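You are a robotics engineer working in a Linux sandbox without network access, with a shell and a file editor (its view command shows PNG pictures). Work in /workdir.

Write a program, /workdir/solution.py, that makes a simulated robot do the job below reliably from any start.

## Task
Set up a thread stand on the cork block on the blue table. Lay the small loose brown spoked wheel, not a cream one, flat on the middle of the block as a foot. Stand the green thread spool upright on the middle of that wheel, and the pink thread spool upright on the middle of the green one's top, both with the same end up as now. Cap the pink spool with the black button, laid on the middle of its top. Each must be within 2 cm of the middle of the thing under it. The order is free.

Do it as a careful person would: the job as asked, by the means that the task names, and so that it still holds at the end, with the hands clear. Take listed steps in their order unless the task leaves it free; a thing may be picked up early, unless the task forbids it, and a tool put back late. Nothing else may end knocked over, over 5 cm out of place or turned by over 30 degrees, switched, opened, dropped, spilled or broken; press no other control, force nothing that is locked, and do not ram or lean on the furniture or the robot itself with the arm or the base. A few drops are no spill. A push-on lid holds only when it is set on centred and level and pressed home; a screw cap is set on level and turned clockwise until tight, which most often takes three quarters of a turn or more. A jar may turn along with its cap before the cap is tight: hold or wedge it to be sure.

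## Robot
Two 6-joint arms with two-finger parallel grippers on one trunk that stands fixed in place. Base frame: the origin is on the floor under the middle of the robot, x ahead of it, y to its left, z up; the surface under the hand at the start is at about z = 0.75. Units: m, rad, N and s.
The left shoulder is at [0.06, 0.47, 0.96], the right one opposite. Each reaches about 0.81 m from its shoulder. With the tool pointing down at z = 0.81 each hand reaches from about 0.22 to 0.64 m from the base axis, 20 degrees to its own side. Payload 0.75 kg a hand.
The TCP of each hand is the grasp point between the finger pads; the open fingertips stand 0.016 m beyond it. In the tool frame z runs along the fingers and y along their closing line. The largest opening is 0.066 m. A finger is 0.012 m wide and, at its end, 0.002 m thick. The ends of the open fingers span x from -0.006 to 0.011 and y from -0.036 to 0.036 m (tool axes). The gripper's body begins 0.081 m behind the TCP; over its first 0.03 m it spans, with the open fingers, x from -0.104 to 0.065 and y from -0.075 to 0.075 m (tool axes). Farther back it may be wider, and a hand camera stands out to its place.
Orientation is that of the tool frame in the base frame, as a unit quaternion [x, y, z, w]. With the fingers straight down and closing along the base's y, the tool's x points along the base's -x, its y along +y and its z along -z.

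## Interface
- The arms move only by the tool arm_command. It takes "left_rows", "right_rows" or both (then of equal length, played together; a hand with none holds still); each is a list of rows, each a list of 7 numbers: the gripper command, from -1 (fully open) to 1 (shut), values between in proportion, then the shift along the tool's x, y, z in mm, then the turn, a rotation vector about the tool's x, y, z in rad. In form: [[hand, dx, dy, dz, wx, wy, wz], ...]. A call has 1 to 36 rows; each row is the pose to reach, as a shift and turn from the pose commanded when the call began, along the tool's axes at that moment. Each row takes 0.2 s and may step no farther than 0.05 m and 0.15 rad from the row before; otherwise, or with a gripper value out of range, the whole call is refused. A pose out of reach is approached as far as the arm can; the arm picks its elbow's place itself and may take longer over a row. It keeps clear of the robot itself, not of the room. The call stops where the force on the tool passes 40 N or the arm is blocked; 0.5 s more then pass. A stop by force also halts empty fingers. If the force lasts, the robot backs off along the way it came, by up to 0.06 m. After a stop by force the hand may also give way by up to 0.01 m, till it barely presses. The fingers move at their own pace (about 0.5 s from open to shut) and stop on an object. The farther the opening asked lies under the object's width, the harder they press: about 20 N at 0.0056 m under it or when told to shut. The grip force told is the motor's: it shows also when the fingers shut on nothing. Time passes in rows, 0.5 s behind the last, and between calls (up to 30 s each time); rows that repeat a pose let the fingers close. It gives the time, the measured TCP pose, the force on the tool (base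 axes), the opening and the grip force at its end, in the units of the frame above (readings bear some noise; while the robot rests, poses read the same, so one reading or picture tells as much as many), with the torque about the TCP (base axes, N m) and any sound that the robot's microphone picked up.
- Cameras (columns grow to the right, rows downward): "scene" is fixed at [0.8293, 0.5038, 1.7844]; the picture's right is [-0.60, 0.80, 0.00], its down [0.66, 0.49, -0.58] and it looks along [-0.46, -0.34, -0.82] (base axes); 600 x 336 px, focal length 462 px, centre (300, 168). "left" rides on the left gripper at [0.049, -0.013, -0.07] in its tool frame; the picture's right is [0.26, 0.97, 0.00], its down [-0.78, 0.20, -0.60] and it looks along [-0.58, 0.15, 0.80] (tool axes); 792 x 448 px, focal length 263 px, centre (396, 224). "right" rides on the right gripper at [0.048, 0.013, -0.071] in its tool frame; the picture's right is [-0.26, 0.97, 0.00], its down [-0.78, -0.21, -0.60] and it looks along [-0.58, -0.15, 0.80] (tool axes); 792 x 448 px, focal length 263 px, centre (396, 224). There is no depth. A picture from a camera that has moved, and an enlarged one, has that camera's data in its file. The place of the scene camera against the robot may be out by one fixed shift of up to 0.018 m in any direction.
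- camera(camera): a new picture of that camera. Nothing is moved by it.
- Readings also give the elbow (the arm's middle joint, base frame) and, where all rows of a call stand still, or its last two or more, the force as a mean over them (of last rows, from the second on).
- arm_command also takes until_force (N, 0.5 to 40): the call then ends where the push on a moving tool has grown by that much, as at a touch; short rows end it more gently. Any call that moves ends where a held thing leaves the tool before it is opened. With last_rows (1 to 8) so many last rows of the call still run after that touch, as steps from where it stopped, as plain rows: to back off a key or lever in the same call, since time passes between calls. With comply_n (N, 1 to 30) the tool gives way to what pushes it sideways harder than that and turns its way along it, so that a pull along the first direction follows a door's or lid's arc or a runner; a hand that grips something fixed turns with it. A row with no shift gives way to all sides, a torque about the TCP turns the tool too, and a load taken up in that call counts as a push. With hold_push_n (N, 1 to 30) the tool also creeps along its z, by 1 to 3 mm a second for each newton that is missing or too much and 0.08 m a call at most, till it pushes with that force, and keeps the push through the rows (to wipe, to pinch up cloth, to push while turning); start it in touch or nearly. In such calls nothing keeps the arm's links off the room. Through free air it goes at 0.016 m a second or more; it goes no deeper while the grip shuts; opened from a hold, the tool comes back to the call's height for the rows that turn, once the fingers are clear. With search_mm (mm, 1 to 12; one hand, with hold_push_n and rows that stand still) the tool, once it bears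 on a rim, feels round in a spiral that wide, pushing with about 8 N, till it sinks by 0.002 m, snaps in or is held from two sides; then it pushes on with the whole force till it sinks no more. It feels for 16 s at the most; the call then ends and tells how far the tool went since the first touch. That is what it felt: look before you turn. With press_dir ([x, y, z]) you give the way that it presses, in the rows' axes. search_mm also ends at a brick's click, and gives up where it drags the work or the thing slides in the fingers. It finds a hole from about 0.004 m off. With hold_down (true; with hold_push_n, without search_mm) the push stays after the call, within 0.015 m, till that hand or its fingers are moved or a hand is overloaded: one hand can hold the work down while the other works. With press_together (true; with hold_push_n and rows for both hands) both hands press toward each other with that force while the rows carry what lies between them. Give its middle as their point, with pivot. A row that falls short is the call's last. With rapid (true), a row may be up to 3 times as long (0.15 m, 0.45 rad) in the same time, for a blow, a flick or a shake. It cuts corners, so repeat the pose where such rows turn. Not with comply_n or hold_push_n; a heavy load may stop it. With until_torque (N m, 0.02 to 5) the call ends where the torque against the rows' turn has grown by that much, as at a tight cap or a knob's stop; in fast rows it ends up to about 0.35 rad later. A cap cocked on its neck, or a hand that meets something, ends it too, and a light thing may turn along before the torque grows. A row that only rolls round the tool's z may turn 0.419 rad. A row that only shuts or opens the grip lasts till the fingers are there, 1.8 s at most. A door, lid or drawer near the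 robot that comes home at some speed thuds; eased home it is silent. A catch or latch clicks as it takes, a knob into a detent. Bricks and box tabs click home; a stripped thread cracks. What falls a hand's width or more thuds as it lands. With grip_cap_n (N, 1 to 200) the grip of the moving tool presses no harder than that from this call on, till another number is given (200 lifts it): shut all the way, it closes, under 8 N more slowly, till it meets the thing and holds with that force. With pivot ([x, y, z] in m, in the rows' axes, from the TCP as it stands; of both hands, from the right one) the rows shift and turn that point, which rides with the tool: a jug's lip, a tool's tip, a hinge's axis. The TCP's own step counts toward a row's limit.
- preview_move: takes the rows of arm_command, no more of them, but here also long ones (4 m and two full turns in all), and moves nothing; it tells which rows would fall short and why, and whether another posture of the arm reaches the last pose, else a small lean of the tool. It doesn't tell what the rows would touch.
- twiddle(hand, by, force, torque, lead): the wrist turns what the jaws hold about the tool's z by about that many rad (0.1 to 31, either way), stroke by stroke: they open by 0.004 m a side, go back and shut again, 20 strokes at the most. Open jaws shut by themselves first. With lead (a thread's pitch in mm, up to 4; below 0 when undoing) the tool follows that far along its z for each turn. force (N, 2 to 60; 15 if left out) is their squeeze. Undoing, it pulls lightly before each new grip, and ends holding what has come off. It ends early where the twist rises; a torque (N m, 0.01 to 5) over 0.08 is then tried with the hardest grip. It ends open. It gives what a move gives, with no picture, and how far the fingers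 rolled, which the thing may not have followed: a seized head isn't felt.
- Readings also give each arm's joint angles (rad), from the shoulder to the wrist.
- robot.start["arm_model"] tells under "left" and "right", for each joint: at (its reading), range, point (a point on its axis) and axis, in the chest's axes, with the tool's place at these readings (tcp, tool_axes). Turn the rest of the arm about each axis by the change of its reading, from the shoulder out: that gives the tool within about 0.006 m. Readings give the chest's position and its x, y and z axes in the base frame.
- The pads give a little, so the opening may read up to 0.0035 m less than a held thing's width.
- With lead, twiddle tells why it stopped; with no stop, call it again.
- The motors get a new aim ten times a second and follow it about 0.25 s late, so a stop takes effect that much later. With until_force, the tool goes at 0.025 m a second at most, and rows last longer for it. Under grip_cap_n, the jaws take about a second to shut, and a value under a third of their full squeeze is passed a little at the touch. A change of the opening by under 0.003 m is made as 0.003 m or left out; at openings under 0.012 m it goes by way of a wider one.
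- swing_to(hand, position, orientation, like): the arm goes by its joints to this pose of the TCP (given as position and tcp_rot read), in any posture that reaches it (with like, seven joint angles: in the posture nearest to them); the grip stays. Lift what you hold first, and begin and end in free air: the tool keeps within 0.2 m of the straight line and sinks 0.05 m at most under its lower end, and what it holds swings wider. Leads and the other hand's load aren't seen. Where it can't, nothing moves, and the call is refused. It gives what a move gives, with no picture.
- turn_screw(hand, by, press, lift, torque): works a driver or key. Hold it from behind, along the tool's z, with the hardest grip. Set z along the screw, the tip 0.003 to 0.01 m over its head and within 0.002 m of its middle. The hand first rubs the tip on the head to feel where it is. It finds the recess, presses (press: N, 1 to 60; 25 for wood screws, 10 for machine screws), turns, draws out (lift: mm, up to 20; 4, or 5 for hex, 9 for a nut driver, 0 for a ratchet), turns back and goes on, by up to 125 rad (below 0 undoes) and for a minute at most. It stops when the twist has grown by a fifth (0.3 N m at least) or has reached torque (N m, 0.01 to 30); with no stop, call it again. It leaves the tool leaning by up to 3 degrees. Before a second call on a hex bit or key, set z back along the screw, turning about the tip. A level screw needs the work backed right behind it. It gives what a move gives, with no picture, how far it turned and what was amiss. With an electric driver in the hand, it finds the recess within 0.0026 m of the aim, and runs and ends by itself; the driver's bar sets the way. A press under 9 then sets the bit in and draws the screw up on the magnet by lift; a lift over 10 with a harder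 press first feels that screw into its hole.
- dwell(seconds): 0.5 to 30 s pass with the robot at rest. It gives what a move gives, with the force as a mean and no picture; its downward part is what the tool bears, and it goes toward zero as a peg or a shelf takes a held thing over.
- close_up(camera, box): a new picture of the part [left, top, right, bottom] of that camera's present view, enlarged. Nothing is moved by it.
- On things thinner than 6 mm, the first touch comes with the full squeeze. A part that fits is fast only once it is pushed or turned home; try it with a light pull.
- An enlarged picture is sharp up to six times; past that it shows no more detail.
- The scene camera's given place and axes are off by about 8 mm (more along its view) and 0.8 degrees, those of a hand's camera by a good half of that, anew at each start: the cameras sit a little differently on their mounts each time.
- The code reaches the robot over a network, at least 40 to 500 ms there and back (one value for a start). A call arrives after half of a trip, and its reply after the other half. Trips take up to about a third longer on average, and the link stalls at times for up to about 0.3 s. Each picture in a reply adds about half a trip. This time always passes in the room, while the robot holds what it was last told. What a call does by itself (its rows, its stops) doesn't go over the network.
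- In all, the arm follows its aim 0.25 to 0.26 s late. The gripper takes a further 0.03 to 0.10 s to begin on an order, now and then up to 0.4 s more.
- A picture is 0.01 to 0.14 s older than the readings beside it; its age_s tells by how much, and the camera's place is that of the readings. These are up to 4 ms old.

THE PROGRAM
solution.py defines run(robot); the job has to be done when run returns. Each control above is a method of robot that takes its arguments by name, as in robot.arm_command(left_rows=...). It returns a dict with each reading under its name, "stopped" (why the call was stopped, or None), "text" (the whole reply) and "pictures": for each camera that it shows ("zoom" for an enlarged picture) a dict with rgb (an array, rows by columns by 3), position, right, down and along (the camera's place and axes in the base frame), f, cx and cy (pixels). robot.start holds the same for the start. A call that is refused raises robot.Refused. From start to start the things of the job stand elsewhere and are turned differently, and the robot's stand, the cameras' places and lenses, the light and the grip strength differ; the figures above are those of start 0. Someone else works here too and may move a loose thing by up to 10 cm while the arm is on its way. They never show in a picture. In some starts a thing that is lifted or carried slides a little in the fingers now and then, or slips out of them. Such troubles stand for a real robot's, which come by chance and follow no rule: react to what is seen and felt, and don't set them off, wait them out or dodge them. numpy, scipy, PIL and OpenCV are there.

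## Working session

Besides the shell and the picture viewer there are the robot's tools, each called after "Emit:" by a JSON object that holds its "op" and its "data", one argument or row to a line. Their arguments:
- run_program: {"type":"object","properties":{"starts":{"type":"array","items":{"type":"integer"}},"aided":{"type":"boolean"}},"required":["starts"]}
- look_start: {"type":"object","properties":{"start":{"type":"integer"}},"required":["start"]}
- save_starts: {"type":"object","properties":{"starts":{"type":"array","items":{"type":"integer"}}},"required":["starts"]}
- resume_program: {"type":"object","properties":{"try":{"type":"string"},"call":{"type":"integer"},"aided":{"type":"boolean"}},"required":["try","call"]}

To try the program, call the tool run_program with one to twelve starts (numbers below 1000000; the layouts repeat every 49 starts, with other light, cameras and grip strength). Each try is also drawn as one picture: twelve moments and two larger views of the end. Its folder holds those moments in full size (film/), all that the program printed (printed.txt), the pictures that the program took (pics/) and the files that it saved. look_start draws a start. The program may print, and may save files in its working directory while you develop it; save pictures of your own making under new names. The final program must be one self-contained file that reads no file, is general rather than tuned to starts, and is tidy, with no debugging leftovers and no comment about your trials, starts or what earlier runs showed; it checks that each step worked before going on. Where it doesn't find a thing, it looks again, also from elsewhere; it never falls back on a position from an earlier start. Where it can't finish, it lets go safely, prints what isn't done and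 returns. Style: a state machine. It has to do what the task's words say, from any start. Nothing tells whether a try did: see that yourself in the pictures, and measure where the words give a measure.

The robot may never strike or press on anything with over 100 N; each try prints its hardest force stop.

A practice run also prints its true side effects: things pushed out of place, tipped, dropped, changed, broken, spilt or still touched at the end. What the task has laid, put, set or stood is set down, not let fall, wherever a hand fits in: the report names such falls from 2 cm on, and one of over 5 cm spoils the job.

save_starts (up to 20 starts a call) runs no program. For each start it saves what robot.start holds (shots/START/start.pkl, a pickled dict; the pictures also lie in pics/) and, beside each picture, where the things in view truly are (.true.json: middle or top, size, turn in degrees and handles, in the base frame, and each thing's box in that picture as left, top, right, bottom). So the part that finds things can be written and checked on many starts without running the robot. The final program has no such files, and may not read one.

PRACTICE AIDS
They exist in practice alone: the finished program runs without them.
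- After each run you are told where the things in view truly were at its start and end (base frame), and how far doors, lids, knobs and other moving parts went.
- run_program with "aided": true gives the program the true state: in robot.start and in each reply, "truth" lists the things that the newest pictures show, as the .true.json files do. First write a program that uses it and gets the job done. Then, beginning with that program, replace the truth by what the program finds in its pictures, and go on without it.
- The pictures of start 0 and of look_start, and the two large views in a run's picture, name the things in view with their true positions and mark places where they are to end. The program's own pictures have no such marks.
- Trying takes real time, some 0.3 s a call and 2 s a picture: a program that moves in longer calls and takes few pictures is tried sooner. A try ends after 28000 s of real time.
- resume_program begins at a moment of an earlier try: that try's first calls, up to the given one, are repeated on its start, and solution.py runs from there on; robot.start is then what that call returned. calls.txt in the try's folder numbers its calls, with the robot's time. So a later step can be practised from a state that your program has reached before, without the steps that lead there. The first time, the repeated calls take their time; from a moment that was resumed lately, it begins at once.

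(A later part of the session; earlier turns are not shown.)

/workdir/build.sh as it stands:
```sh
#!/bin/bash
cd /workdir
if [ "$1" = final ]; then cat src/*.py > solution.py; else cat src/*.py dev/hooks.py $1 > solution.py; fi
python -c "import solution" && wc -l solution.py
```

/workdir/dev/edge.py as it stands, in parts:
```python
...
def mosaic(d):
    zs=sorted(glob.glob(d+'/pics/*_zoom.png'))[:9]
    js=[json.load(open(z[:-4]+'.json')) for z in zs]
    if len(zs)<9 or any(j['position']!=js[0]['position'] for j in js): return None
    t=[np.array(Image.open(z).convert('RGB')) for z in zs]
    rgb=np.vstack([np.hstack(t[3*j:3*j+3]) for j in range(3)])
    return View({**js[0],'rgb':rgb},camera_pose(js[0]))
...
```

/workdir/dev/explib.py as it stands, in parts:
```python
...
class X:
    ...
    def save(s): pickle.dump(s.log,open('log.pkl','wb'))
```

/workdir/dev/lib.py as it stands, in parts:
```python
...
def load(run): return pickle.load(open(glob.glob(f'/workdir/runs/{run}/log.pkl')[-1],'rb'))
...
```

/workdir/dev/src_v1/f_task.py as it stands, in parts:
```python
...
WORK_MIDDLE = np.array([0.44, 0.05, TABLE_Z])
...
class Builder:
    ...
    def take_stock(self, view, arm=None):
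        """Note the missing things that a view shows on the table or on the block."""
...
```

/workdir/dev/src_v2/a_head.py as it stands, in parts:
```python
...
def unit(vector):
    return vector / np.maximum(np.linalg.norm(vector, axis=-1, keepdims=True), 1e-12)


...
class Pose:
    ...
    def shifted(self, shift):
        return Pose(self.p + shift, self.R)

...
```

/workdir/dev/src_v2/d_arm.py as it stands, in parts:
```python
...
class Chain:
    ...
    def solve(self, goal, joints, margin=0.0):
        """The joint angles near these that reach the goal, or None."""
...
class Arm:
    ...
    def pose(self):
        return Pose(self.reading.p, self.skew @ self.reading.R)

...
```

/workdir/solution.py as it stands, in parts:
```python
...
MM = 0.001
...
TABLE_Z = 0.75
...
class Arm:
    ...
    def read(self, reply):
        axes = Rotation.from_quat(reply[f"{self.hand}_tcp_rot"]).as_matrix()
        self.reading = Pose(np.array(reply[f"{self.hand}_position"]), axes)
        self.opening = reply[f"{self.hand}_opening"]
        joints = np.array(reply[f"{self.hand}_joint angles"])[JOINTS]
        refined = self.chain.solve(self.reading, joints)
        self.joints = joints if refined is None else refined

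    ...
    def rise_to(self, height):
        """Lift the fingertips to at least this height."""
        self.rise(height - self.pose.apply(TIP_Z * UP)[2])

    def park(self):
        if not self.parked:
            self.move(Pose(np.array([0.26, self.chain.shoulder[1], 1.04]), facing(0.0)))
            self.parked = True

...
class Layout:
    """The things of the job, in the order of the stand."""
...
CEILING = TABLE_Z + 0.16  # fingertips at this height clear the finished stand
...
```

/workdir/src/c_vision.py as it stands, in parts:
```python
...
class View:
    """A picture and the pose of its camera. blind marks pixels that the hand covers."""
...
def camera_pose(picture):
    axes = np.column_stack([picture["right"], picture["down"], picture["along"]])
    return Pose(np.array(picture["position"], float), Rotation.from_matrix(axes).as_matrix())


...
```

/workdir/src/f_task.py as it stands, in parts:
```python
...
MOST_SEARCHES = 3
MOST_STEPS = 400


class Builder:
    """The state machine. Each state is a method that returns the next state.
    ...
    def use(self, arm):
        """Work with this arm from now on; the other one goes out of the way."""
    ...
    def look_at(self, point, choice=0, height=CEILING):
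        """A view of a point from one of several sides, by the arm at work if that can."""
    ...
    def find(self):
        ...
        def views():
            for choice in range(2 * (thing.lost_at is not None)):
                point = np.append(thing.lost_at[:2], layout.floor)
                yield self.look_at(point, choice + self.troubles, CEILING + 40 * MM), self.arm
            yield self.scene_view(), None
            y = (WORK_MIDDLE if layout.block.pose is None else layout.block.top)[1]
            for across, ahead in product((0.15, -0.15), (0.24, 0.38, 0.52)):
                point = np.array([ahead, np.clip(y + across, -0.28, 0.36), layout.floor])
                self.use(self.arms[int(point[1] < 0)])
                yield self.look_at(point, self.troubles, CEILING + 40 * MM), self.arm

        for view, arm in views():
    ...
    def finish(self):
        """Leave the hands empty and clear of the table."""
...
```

```bash
cd /workdir/dev; cat > lamp.py <<'EOF'
from edge import *
obs=[('019_start47/pics/183_right',(388,397)),('025_start89/pics/043_right',(496,442)),('025_start89/pics/047_right',(224,444)),('025_start89/pics/067_left',(408,434))]
A=np.zeros((3,3)); b=np.zeros(3); rays=[]
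for f,uv in obs:
    j=json.load(open('/workdir/runs/'+f+'.json')); P=camera_pose(j)
    d=unit(P.R@np.array([(uv[0]-j['cx'])/j['f'],(uv[1]-j['cy'])/j['f'],1])); M=np.eye(3)-np.outer(d,d); A+=M; b+=M@P.p; rays.append((P.p,M))
x=np.linalg.solve(A,b); print('lamp head',x.round(3),[round(float(np.linalg.norm(M@(x-p))),3) for p,M in rays])
for s in (2,12,26,30,33,47):
    out={}
    for cam in ('scene','left','right'):
        t=json.load(open(f'/workdir/shots/{s}/pics/000_{cam}.true.json')); t=t['things'] if isinstance(t,dict) else t
        for q in t:
            if q['name'] in('plywood sheet','display base','kitchen scale','front bumper','side panel') or 'lamp' in q['name']: out[q['name']]=(q['centre'],q.get('yaw'))
    print(s,out)
EOF
python3 lamp.py
```

```text
lamp head [0.89 0.3  1.05] [0.045, 0.053, 0.137, 0.128]
2 {'front bumper': ([0.436, 0.262, 0.751], 33.0), 'side panel': ([0.421, 0.407, 0.807], 63.0)}
12 {'front bumper': ([0.153, 0.545, 0.751], 33.0)}
26 {'front bumper': ([0.615, -0.153, 0.751], -57.0), 'plywood sheet': ([0.417, -0.467, 0.751], -53.0)}
30 {'front bumper': ([0.365, 0.333, 0.751], 33.0)}
33 {'display base': ([0.505, -0.255, 0.756], -90.0), 'front bumper': ([0.493, 0.327, 0.751], -12.0), 'plywood sheet': ([0.575, -0.035, 0.751], -8.0)}
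47 {'display base': ([0.555, -0.205, 0.756], -90.0), 'plywood sheet': ([0.625, 0.015, 0.751], -8.0)}
```

```bash
cd /workdir/dev; cat > lamp.py <<'EOF'
from edge import *
v=mosaic('/workdir/runs/018_start41'); v.pose=v.pose.shifted(np.array([0,0.05,0]))
j=json.load(open('/workdir/runs/019_start47/pics/183_right.json')); w=View({**j,'rgb':np.zeros((448,792,3))},camera_pose(j))
A=np.zeros((3,3)); b=np.zeros(3); rays=[]
for q,uv in ((v,(230,85)),(w,(359,411))):
    d=unit(q.pose.R@np.append((np.array(uv)-q.centre)/q.f,1)); M=np.eye(3)-np.outer(d,d); A+=M; b+=M@q.pose.p; rays.append((q.pose.p,M))
x=np.linalg.solve(A,b); print('lamp head, right end',x.round(3),[round(float(np.linalg.norm(M@(x-p))),3) for p,M in rays])
EOF
python3 lamp.py; python3 - <<'EOF'
from PIL import Image
import glob
fs=[sorted(glob.glob(f'/workdir/shots/{s}/pics/000_{c}.png'))[0] for s in (26,2) for c in ('scene','left','right')]
W=Image.new('RGB',(1584,598))
for i,f in enumerate(fs): W.paste(Image.open(f).convert('RGB').resize((528,299)),((i%3)*528,(i//3)*299))
W.save('/workdir/dev/turned.png')
EOF
```

```text
lamp head, right end [0.91 0.14 1.05] [0.007, 0.007]
```

View /workdir/dev/turned.png

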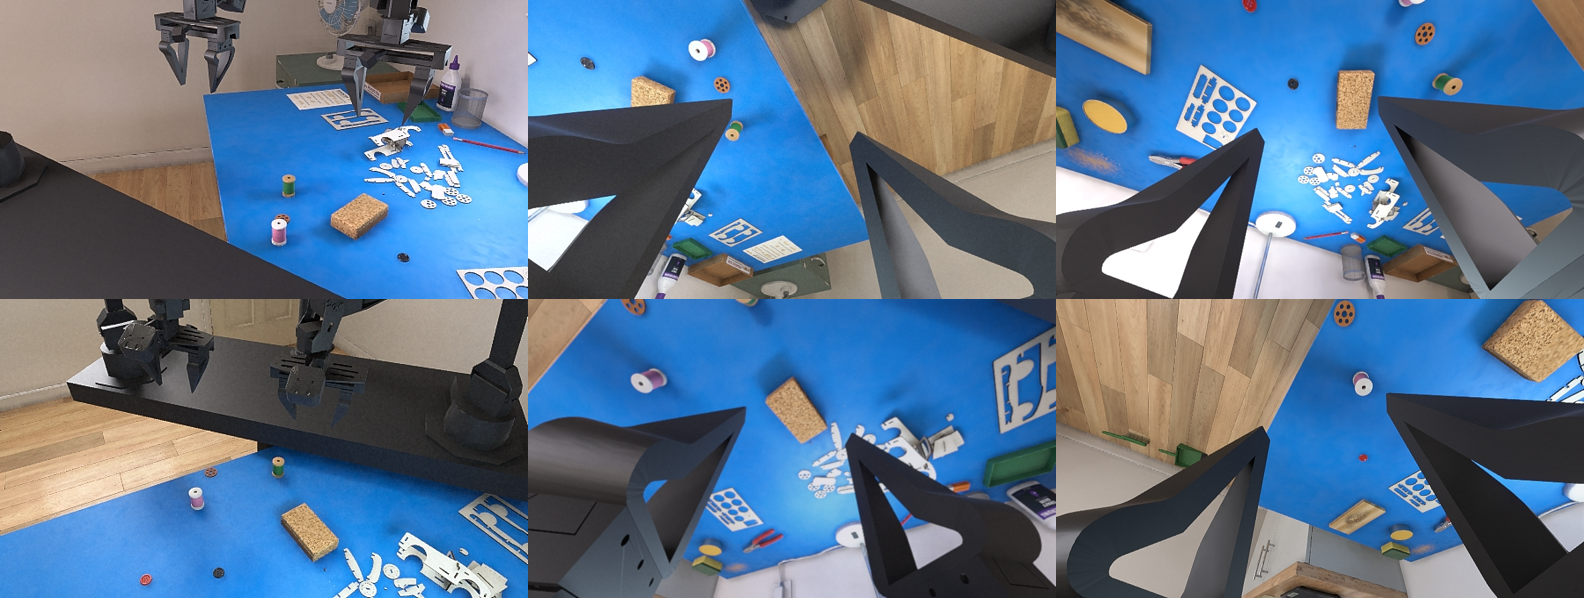

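```bash
cd /workdir; python3 - <<'EOF'
p='src/f_task.py'; s=open(p).read()
old='''            y = (WORK_MIDDLE if layout.block.pose is None else layout.block.top)[1]
            for across, ahead in product((0.15, -0.15), (0.24, 0.38, 0.52)):
                point = np.array([ahead, np.clip(y + across, -0.28, 0.36), layout.floor])
                self.use(self.arms[int(point[1] < 0)])
                yield self.look_at(point, self.troubles, CEILING + 40 * MM), self.arm
'''
new='''            near = (WORK_MIDDLE if thing.lost_at is None else thing.lost_at)[1]
            for y, x in product(sorted(SEARCH_YS, key=lambda y: abs(y - near)), SEARCH_XS):
                self.use(self.arms[int(y < 0)])
                point = np.array([x, y, layout.floor])
                yield self.look_at(point, self.troubles, CEILING + 40 * MM), self.arm
'''
assert s.count(old)==1; s=s.replace(old,new)
old='''MOST_STEPS = 400
'''
new='''MOST_STEPS = 400
SEARCH_XS, SEARCH_YS = (0.24, 0.38, 0.52), (-0.28, -0.07, 0.15, 0.36)
'''
assert s.count(old)==1; s=s.replace(old,new)
open(p,'w').write(s)
EOF
cat > dev/exp6.py <<'EOF'


def run(robot):
    b = Builder(robot)
    for arm in b.arms:
        arm.rise_to(1.0); arm.park()
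    b.troubles = int(abs(robot.start["left_position"][0]) * 1e4) % 5
    for rnd in range(2):
        found = {}
        for y, x in product(SEARCH_YS, SEARCH_XS):
            b.use(b.arms[int(y < 0)])
            view = b.look_at(np.array([x, y, TABLE_Z]), b.troubles, CEILING + 40 * MM)
            lay = Layout(); lay.take_stock(view, b.arm)
            for t in lay.known:
                found.setdefault(t.name, []).append("%d,%d" % tuple(np.round(t.pose.p[:2] * 100)))
        print("choice", b.troubles, {k: " ".join(v) for k, v in found.items()})
        b.troubles += 2
    b.finish()
EOF
cat src/*.py dev/exp6.py > solution.py
```

```text
(no output)
```

Emit:
{"op": "run_program", "data": {
  "starts": [89,2,26,12,34],
  "aided": true
}}

```text
start 89: the program ran to its end; ended at 231 s after 57 calls; force stops 0; side effects: none; picture: runs/026_start89/film.png
truly, at the start (base frame, m): spare wheel middle [0.253, -0.148, 0.751], turned 20.0 degrees; sanding block middle [0.442, 0.105, 0.765], turned -94.0 degrees; thread spool middle [0.373, 0.082, 0.771], turned -152.0 degrees; thread spool middle [0.344, -0.176, 0.771], turned 82.0 degrees; button middle [0.427, -0.148, 0.752], turned -121.0 degrees; button middle [0.4, -0.268, 0.752], turned -90.0 degrees; plywood sheet middle [0.625, 0.015, 0.751], turned -8.0 degrees; display base middle [0.555, -0.205, 0.756], turned -90.0 degrees; spoked wheel middle [0.604, 0.268, 0.751], turned 6.0 degrees; hub disc middle [0.666, 0.046, 0.751], turned -8.0 degrees; axle bar middle [0.583, 0.33, 0.751], turned -80.0 degrees; front bumper middle [0.543, 0.377, 0.751], turned -12.0 degrees; spoked wheel middle [0.653, 0.268, 0.751], turned 10.0 degrees; floor plate middle [0.647, 0.301, 0.754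], turned -123.0 degrees; nose panel middle [0.612, 0.34, 0.751], turned -101.0 degrees; hub disc middle [0.594, 0.372, 0.751], turned -132.0 degrees
truly, at the end (base frame, m): sanding block middle [0.442, 0.105, 0.765], turned -94.0 degrees; thread spool middle [0.373, 0.082, 0.771], turned -152.0 degrees; thread spool middle [0.344, -0.176, 0.771], turned 82.0 degrees; button middle [0.427, -0.148, 0.752], turned -121.0 degrees; kitchen scale tare button middle [0.534, -0.635, 0.909], slid to -0.0 (shut 0.0, open 0.002); button middle [0.4, -0.268, 0.752], turned -90.0 degrees; kitchen scale middle [0.62, -0.58, 0.899], turned -90.0 degrees; front bumper middle [0.543, 0.377, 0.751], turned -12.0 degrees; rear bumper middle [0.567, 0.41, 0.751], turned -49.0 degrees; hub disc middle [0.586, 0.433, 0.751], turned -25.0 degrees; side panel middle [0.635, 0.49, 0.807], turned 18.0 degrees; plywood trial strip middle [0.505, -0.81, 0.891], turned -90.0 degrees
truly, parts that move: kitchen scale tare button slides from 0 (shut) to 2 (open) mm: -0 at the start, -0 to -0 on the way, -0 at the end
choice 4 {'brown wheel': '24,-16 24,-16 24,-16', 'pink spool': '32,-19 33,-18', 'cork block': '42,9 45,10 45,8 44,8 48,6 46,5', 'black button': '41,-15', 'green spool': '38,7 38,5'}
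choice 6 {'brown wheel': '25,-12 25,-12 24,-15', 'pink spool': '34,-16 34,-15', 'black button': '43,-13 41,-15 42,-15 59,51', 'green spool': '37,8 37,10 37,9 35,9 36,7', 'cork block': '44,11 44,11 41,12'}

start 2: the program ran to its end; ended at 195 s after 56 calls; force stops 0; side effects: none; picture: runs/026_start2/film.png
truly, at the start (base frame, m): spare wheel middle [0.299, -0.1, 0.751], turned 134.0 degrees; sanding block middle [0.397, 0.165, 0.765], turned -128.0 degrees; thread spool middle [0.25, 0.055, 0.771], turned -68.0 degrees; thread spool middle [0.4, -0.084, 0.771], turned 103.0 degrees; button middle [0.533, 0.027, 0.752], turned 128.0 degrees; front bumper middle [0.436, 0.262, 0.751], turned 33.0 degrees; rear bumper middle [0.429, 0.302, 0.751], turned -4.0 degrees; axle bar middle [0.497, 0.257, 0.751], turned -35.0 degrees; hub disc middle [0.475, 0.294, 0.751], turned -87.0 degrees; hub disc middle [0.426, 0.332, 0.751], turned 20.0 degrees; nose panel middle [0.511, 0.284, 0.751], turned -56.0 degrees; side panel middle [0.421, 0.407, 0.807], turned 63.0 degrees; dashboard middle [0.442, 0.359, 0.751], turned -64.0 degrees; spoked wheel middle [0.556, 0.228, 0.751], turned 51.0 degrees; seat side middle [0.543, 0.294, 0.751], turned -23.0 degrees; console rib middle [0.46, 0.374, 0.751], turned -54.0 degrees
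truly, at the end (base frame, m): spare wheel middle [0.299, -0.1, 0.751], turned 134.0 degrees; sanding block middle [0.397, 0.165, 0.765], turned -128.0 degrees; thread spool middle [0.25, 0.055, 0.771], turned -68.0 degrees; thread spool middle [0.4, -0.084, 0.771], turned 103.0 degrees; button middle [0.533, 0.027, 0.752], turned 128.0 degrees; side panel middle [0.421, 0.407, 0.807], turned 63.0 degrees; windscreen frame middle [0.4, 0.427, 0.789], turned 153.0 degrees; wing mirror middle [0.337, 0.463, 0.751], turned 85.0 degrees; spent plywood sheet middle [0.244, 0.562, 0.751], turned 52.0 degrees; boot lid middle [0.389, 0.501, 0.757], turned -29.0 degrees; bonnet middle [0.396, 0.492, 0.76], turned -44.0 degrees; bulkhead middle [0.431, 0.428, 0.78], turned 153.0 degrees; belly plate middle [0.388, 0.491, 0.751], turned -33.0 degrees; roof panel middle [0.396, 0.497, 0.754], turned -13.0 degrees; side panel middle [0.406, 0.415, 0.757], turned 63.0 degrees; dashboard middle [0.442, 0.359, 0.751], turned -64.0 degrees
choice 0 {'pink spool': '42,-6 41,-5 39,-8 40,-7 40,-8', 'brown wheel': '31,-6 29,-9 29,-8', 'cork block': '41,19 42,21 40,18 40,16 40,17 39,19 40,17', 'green spool': '25,8 25,9 26,5 25,6', 'black button': '54,5 36,14 54,3 53,4'}
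choice 2 {'pink spool': '41,-6 37,-8 39,-8 40,-7', 'cork block': '40,17 40,17 40,17 40,17 40,18', 'brown wheel': '28,-9', 'black button': '53,4 53,3', 'green spool': '25,6 25,6 26,6'}

start 26: the program ran to its end; ended at 228 s after 57 calls; force stops 0; side effects: none; picture: runs/026_start26/film.png
truly, at the start (base frame, m): spare wheel middle [0.367, -0.037, 0.751], turned 17.0 degrees; sanding block middle [0.449, -0.17, 0.765], turned 167.0 degrees; thread spool middle [0.453, -0.001, 0.771], turned -20.0 degrees; thread spool middle [0.308, -0.066, 0.771], turned 150.0 degrees; button middle [0.392, -0.278, 0.752], turned -130.0 degrees; button middle [0.261, -0.305, 0.752], turned -135.0 degrees; spoked wheel middle [0.581, -0.273, 0.751], turned -39.0 degrees; axle bar middle [0.61, -0.214, 0.751], turned -125.0 degrees; front bumper middle [0.615, -0.153, 0.751], turned -57.0 degrees; plywood sheet middle [0.417, -0.467, 0.751], turned -53.0 degrees; spoked wheel middle [0.616, -0.307, 0.751], turned -35.0 degrees; nose panel middle [0.638, -0.228, 0.751], turned -146.0 degrees; floor plate middle [0.635, -0.28, 0.754], turned -168.0 degrees; hub disc middle [0.468, -0.474, 0.751], turned -53.0 degrees; hub disc middle [0.648, -0.193, 0.751], turned -177.0 degrees; seat side middle [0.647, -0.26, 0.751], turned -113.0 degrees
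truly, at the end (base frame, m): spare wheel middle [0.367, -0.037, 0.751], turned 17.0 degrees; sanding block middle [0.449, -0.17, 0.765], turned 167.0 degrees; thread spool middle [0.453, -0.001, 0.771], turned -20.0 degrees; thread spool middle [0.308, -0.066, 0.771], turned 150.0 degrees; button middle [0.392, -0.278, 0.752], turned -130.0 degrees; display base middle [0.212, -0.573, 0.756], turned -135.0 degrees; plywood sheet middle [0.417, -0.467, 0.751], turned -53.0 degrees; button middle [0.261, -0.305, 0.752], turned -135.0 degrees; hub disc middle [0.468, -0.474, 0.751], turned -53.0 degrees; tin of beeswax middle [0.361, -0.672, 0.762], turned -135.0 degrees; pliers middle [0.516, -0.605, 0.758], turned -123.0 degrees
choice 4 {'cork block': '46,-16 46,-16 45,-16 45,-16 45,-16 45,-15', 'black button': '40,-27 40,-27 39,-27', 'green spool': '46,1 46,1 46,0 45,0 46,1', 'pink spool': '31,-6 31,-6 31,-8 31,-5', 'brown wheel': '37,-3 37,-4'}
choice 6 {'pink spool': '32,-8 32,-8 31,-7 31,-7 31,-7', 'black button': '40,-29 40,-28', 'cork block': '45,-18 46,-18 45,-17', 'brown wheel': '37,-4 37,-4 37,-5', 'green spool': '46,0 46,0 46,0'}

start 12: the program ran to its end; ended at 219 s after 62 calls; force stops 0; side effects: none; picture: runs/026_start12/film.png
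truly, at the start (base frame, m): spare wheel middle [0.288, 0.238, 0.751], turned -132.0 degrees; sanding block middle [0.387, 0.196, 0.765], turned -135.0 degrees; thread spool middle [0.257, 0.298, 0.771], turned -139.0 degrees; thread spool middle [0.218, -0.013, 0.771], turned 137.0 degrees; button middle [0.414, 0.129, 0.752], turned 79.0 degrees; spoked wheel middle [0.273, 0.51, 0.751], turned 51.0 degrees; wood chip middle [0.18, 0.496, 0.751], turned -57.0 degrees; spoked wheel middle [0.307, 0.546, 0.751], turned 55.0 degrees; axle bar middle [0.214, 0.54, 0.751], turned -35.0 degrees; button middle [0.474, 0.021, 0.752], turned -45.0 degrees; floor plate middle [0.28, 0.564, 0.754], turned -78.0 degrees; nose panel middle [0.228, 0.567, 0.751], turned -56.0 degrees; seat side middle [0.26, 0.577, 0.751], turned -23.0 degrees; spoked wheel middle [0.332, 0.573, 0.751], turned 1.0 degrees; spoked wheel middle [0.303, 0.587, 0.751], turned 39.0 degrees; front bumper middle [0.153, 0.545, 0.751], turned 33.0 degrees
truly, at the end (base frame, m): spare wheel middle [0.288, 0.238, 0.751], turned -132.0 degrees; sanding block middle [0.387, 0.196, 0.765], turned -135.0 degrees; thread spool middle [0.257, 0.298, 0.771], turned -139.0 degrees; thread spool middle [0.218, -0.013, 0.771], turned 137.0 degrees; button middle [0.414, 0.129, 0.752], turned 79.0 degrees; spoked wheel middle [0.273, 0.51, 0.751], turned 51.0 degrees; axle bar middle [0.214, 0.54, 0.751], turned -35.0 degrees; floor plate middle [0.28, 0.564, 0.754], turned -78.0 degrees; spoked wheel middle [0.307, 0.546, 0.751], turned 55.0 degrees; nose panel middle [0.228, 0.567, 0.751], turned -56.0 degrees; seat side middle [0.26, 0.577, 0.751], turned -23.0 degrees; spoked wheel middle [0.303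, 0.587, 0.751], turned 39.0 degrees; spoked wheel middle [0.332, 0.573, 0.751], turned 1.0 degrees; hub disc middle [0.193, 0.577, 0.751], turned -87.0 degrees; front bumper middle [0.153, 0.545, 0.751], turned 33.0 degrees; cross brace middle [0.289, 0.63, 0.753], turned -60.0 degrees
choice 0 {'pink spool': '22,1 22,0 22,-2', 'black button': '42,15 42,13', 'cork block': '39,19 39,19 40,19 39,19', 'brown wheel': '29,23 29,24 29,24', 'green spool': '26,30'}
choice 2 {'pink spool': '23,1 22,0 22,-1 23,-2', 'cork block': '40,23 39,23 39,20 39,19 39,20', 'black button': '42,15 42,13 42,13 42,13 42,12 42,13', 'brown wheel': '29,23 29,24', 'green spool': '26,29 26,30'}

start 34: the program ran to its end; ended at 241 s after 59 calls; force stops 0; side effects: none; picture: runs/026_start34/film.png
truly, at the start (base frame, m): spare wheel middle [0.231, -0.269, 0.751], turned -152.0 degrees; sanding block middle [0.411, -0.188, 0.765], turned 62.0 degrees; thread spool middle [0.438, -0.029, 0.771], turned -138.0 degrees; thread spool middle [0.287, -0.209, 0.771], turned -102.0 degrees; button middle [0.429, -0.301, 0.752], turned -76.0 degrees; button middle [0.4, -0.378, 0.752], turned -90.0 degrees; display base middle [0.555, -0.255, 0.756], turned -90.0 degrees; plywood sheet middle [0.625, -0.035, 0.751], turned -8.0 degrees; kitchen scale middle [0.62, -0.63, 0.899], turned -90.0 degrees; hub disc middle [0.666, -0.004, 0.751], turned -8.0 degrees
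truly, at the end (base frame, m): spare wheel middle [0.231, -0.269, 0.751], turned -152.0 degrees; sanding block middle [0.411, -0.188, 0.765], turned 62.0 degrees; thread spool middle [0.438, -0.029, 0.771], turned -138.0 degrees; thread spool middle [0.287, -0.209, 0.771], turned -102.0 degrees; button middle [0.429, -0.301, 0.752], turned -76.0 degrees; button middle [0.4, -0.378, 0.752], turned -90.0 degrees; kitchen scale tare button middle [0.534, -0.685, 0.909], slid to -0.0 (shut 0.0, open 0.002); kitchen scale middle [0.62, -0.63, 0.899], turned -90.0 degrees; front bumper middle [0.543, 0.327, 0.751], turned -12.0 degrees; rear bumper middle [0.567, 0.36, 0.751], turned -49.0 degrees; side panel middle [0.635, 0.44, 0.807], turned 18.0 degrees; hub disc middle [0.586, 0.383, 0.751], turned -25.0 degrees
truly, parts that move: kitchen scale tare button slides from 0 (shut) to 2 (open) mm: -0 at the start, -0 to -0 on the way, -0 at the end
choice 4 {'cork block': '38,-21 39,-20 39,-20 40,-19 41,-12', 'brown wheel': '22,-29 23,-29 22,-29', 'pink spool': '27,-23 28,-22 28,-22', 'black button': '41,-31 42,-30', 'green spool': '41,-5 42,-4 43,-3 44,0'}
choice 6 {'cork block': '40,-18 41,-18 40,-18 41,-18', 'brown wheel': '22,-26', 'pink spool': '28,-20 28,-20', 'black button': '42,-29 42,-29 42,-29', 'green spool': '43,-1 42,-4 43,-3 43,-4 45,-3'}
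```

```bash
cd /workdir; ./build.sh final; awk 'length>100' solution.py; cp solution.py dev/solution_v4.py; python3 -m pyflakes solution.py 2>/dev/null; grep -n -i -E "debug|trial|truth|open\(|pickle|start [0-9]|todo" solution.py; diff dev/solution_v3.py solution.py
```

```text
1692 solution.py
1253a1254
> SEARCH_XS, SEARCH_YS = (0.24, 0.38, 0.52), (-0.28, -0.07, 0.15, 0.36)
1488,1491c1489,1492
<             y = (WORK_MIDDLE if layout.block.pose is None else layout.block.top)[1]
<             for across, ahead in product((0.15, -0.15), (0.24, 0.38, 0.52)):
<                 point = np.array([ahead, np.clip(y + across, -0.28, 0.36), layout.floor])
<                 self.use(self.arms[int(point[1] < 0)])
---
>             near = (WORK_MIDDLE if thing.lost_at is None else thing.lost_at)[1]
>             for y, x in product(sorted(SEARCH_YS, key=lambda y: abs(y - near)), SEARCH_XS):
>                 self.use(self.arms[int(y < 0)])
>                 point = np.array([x, y, layout.floor])
```

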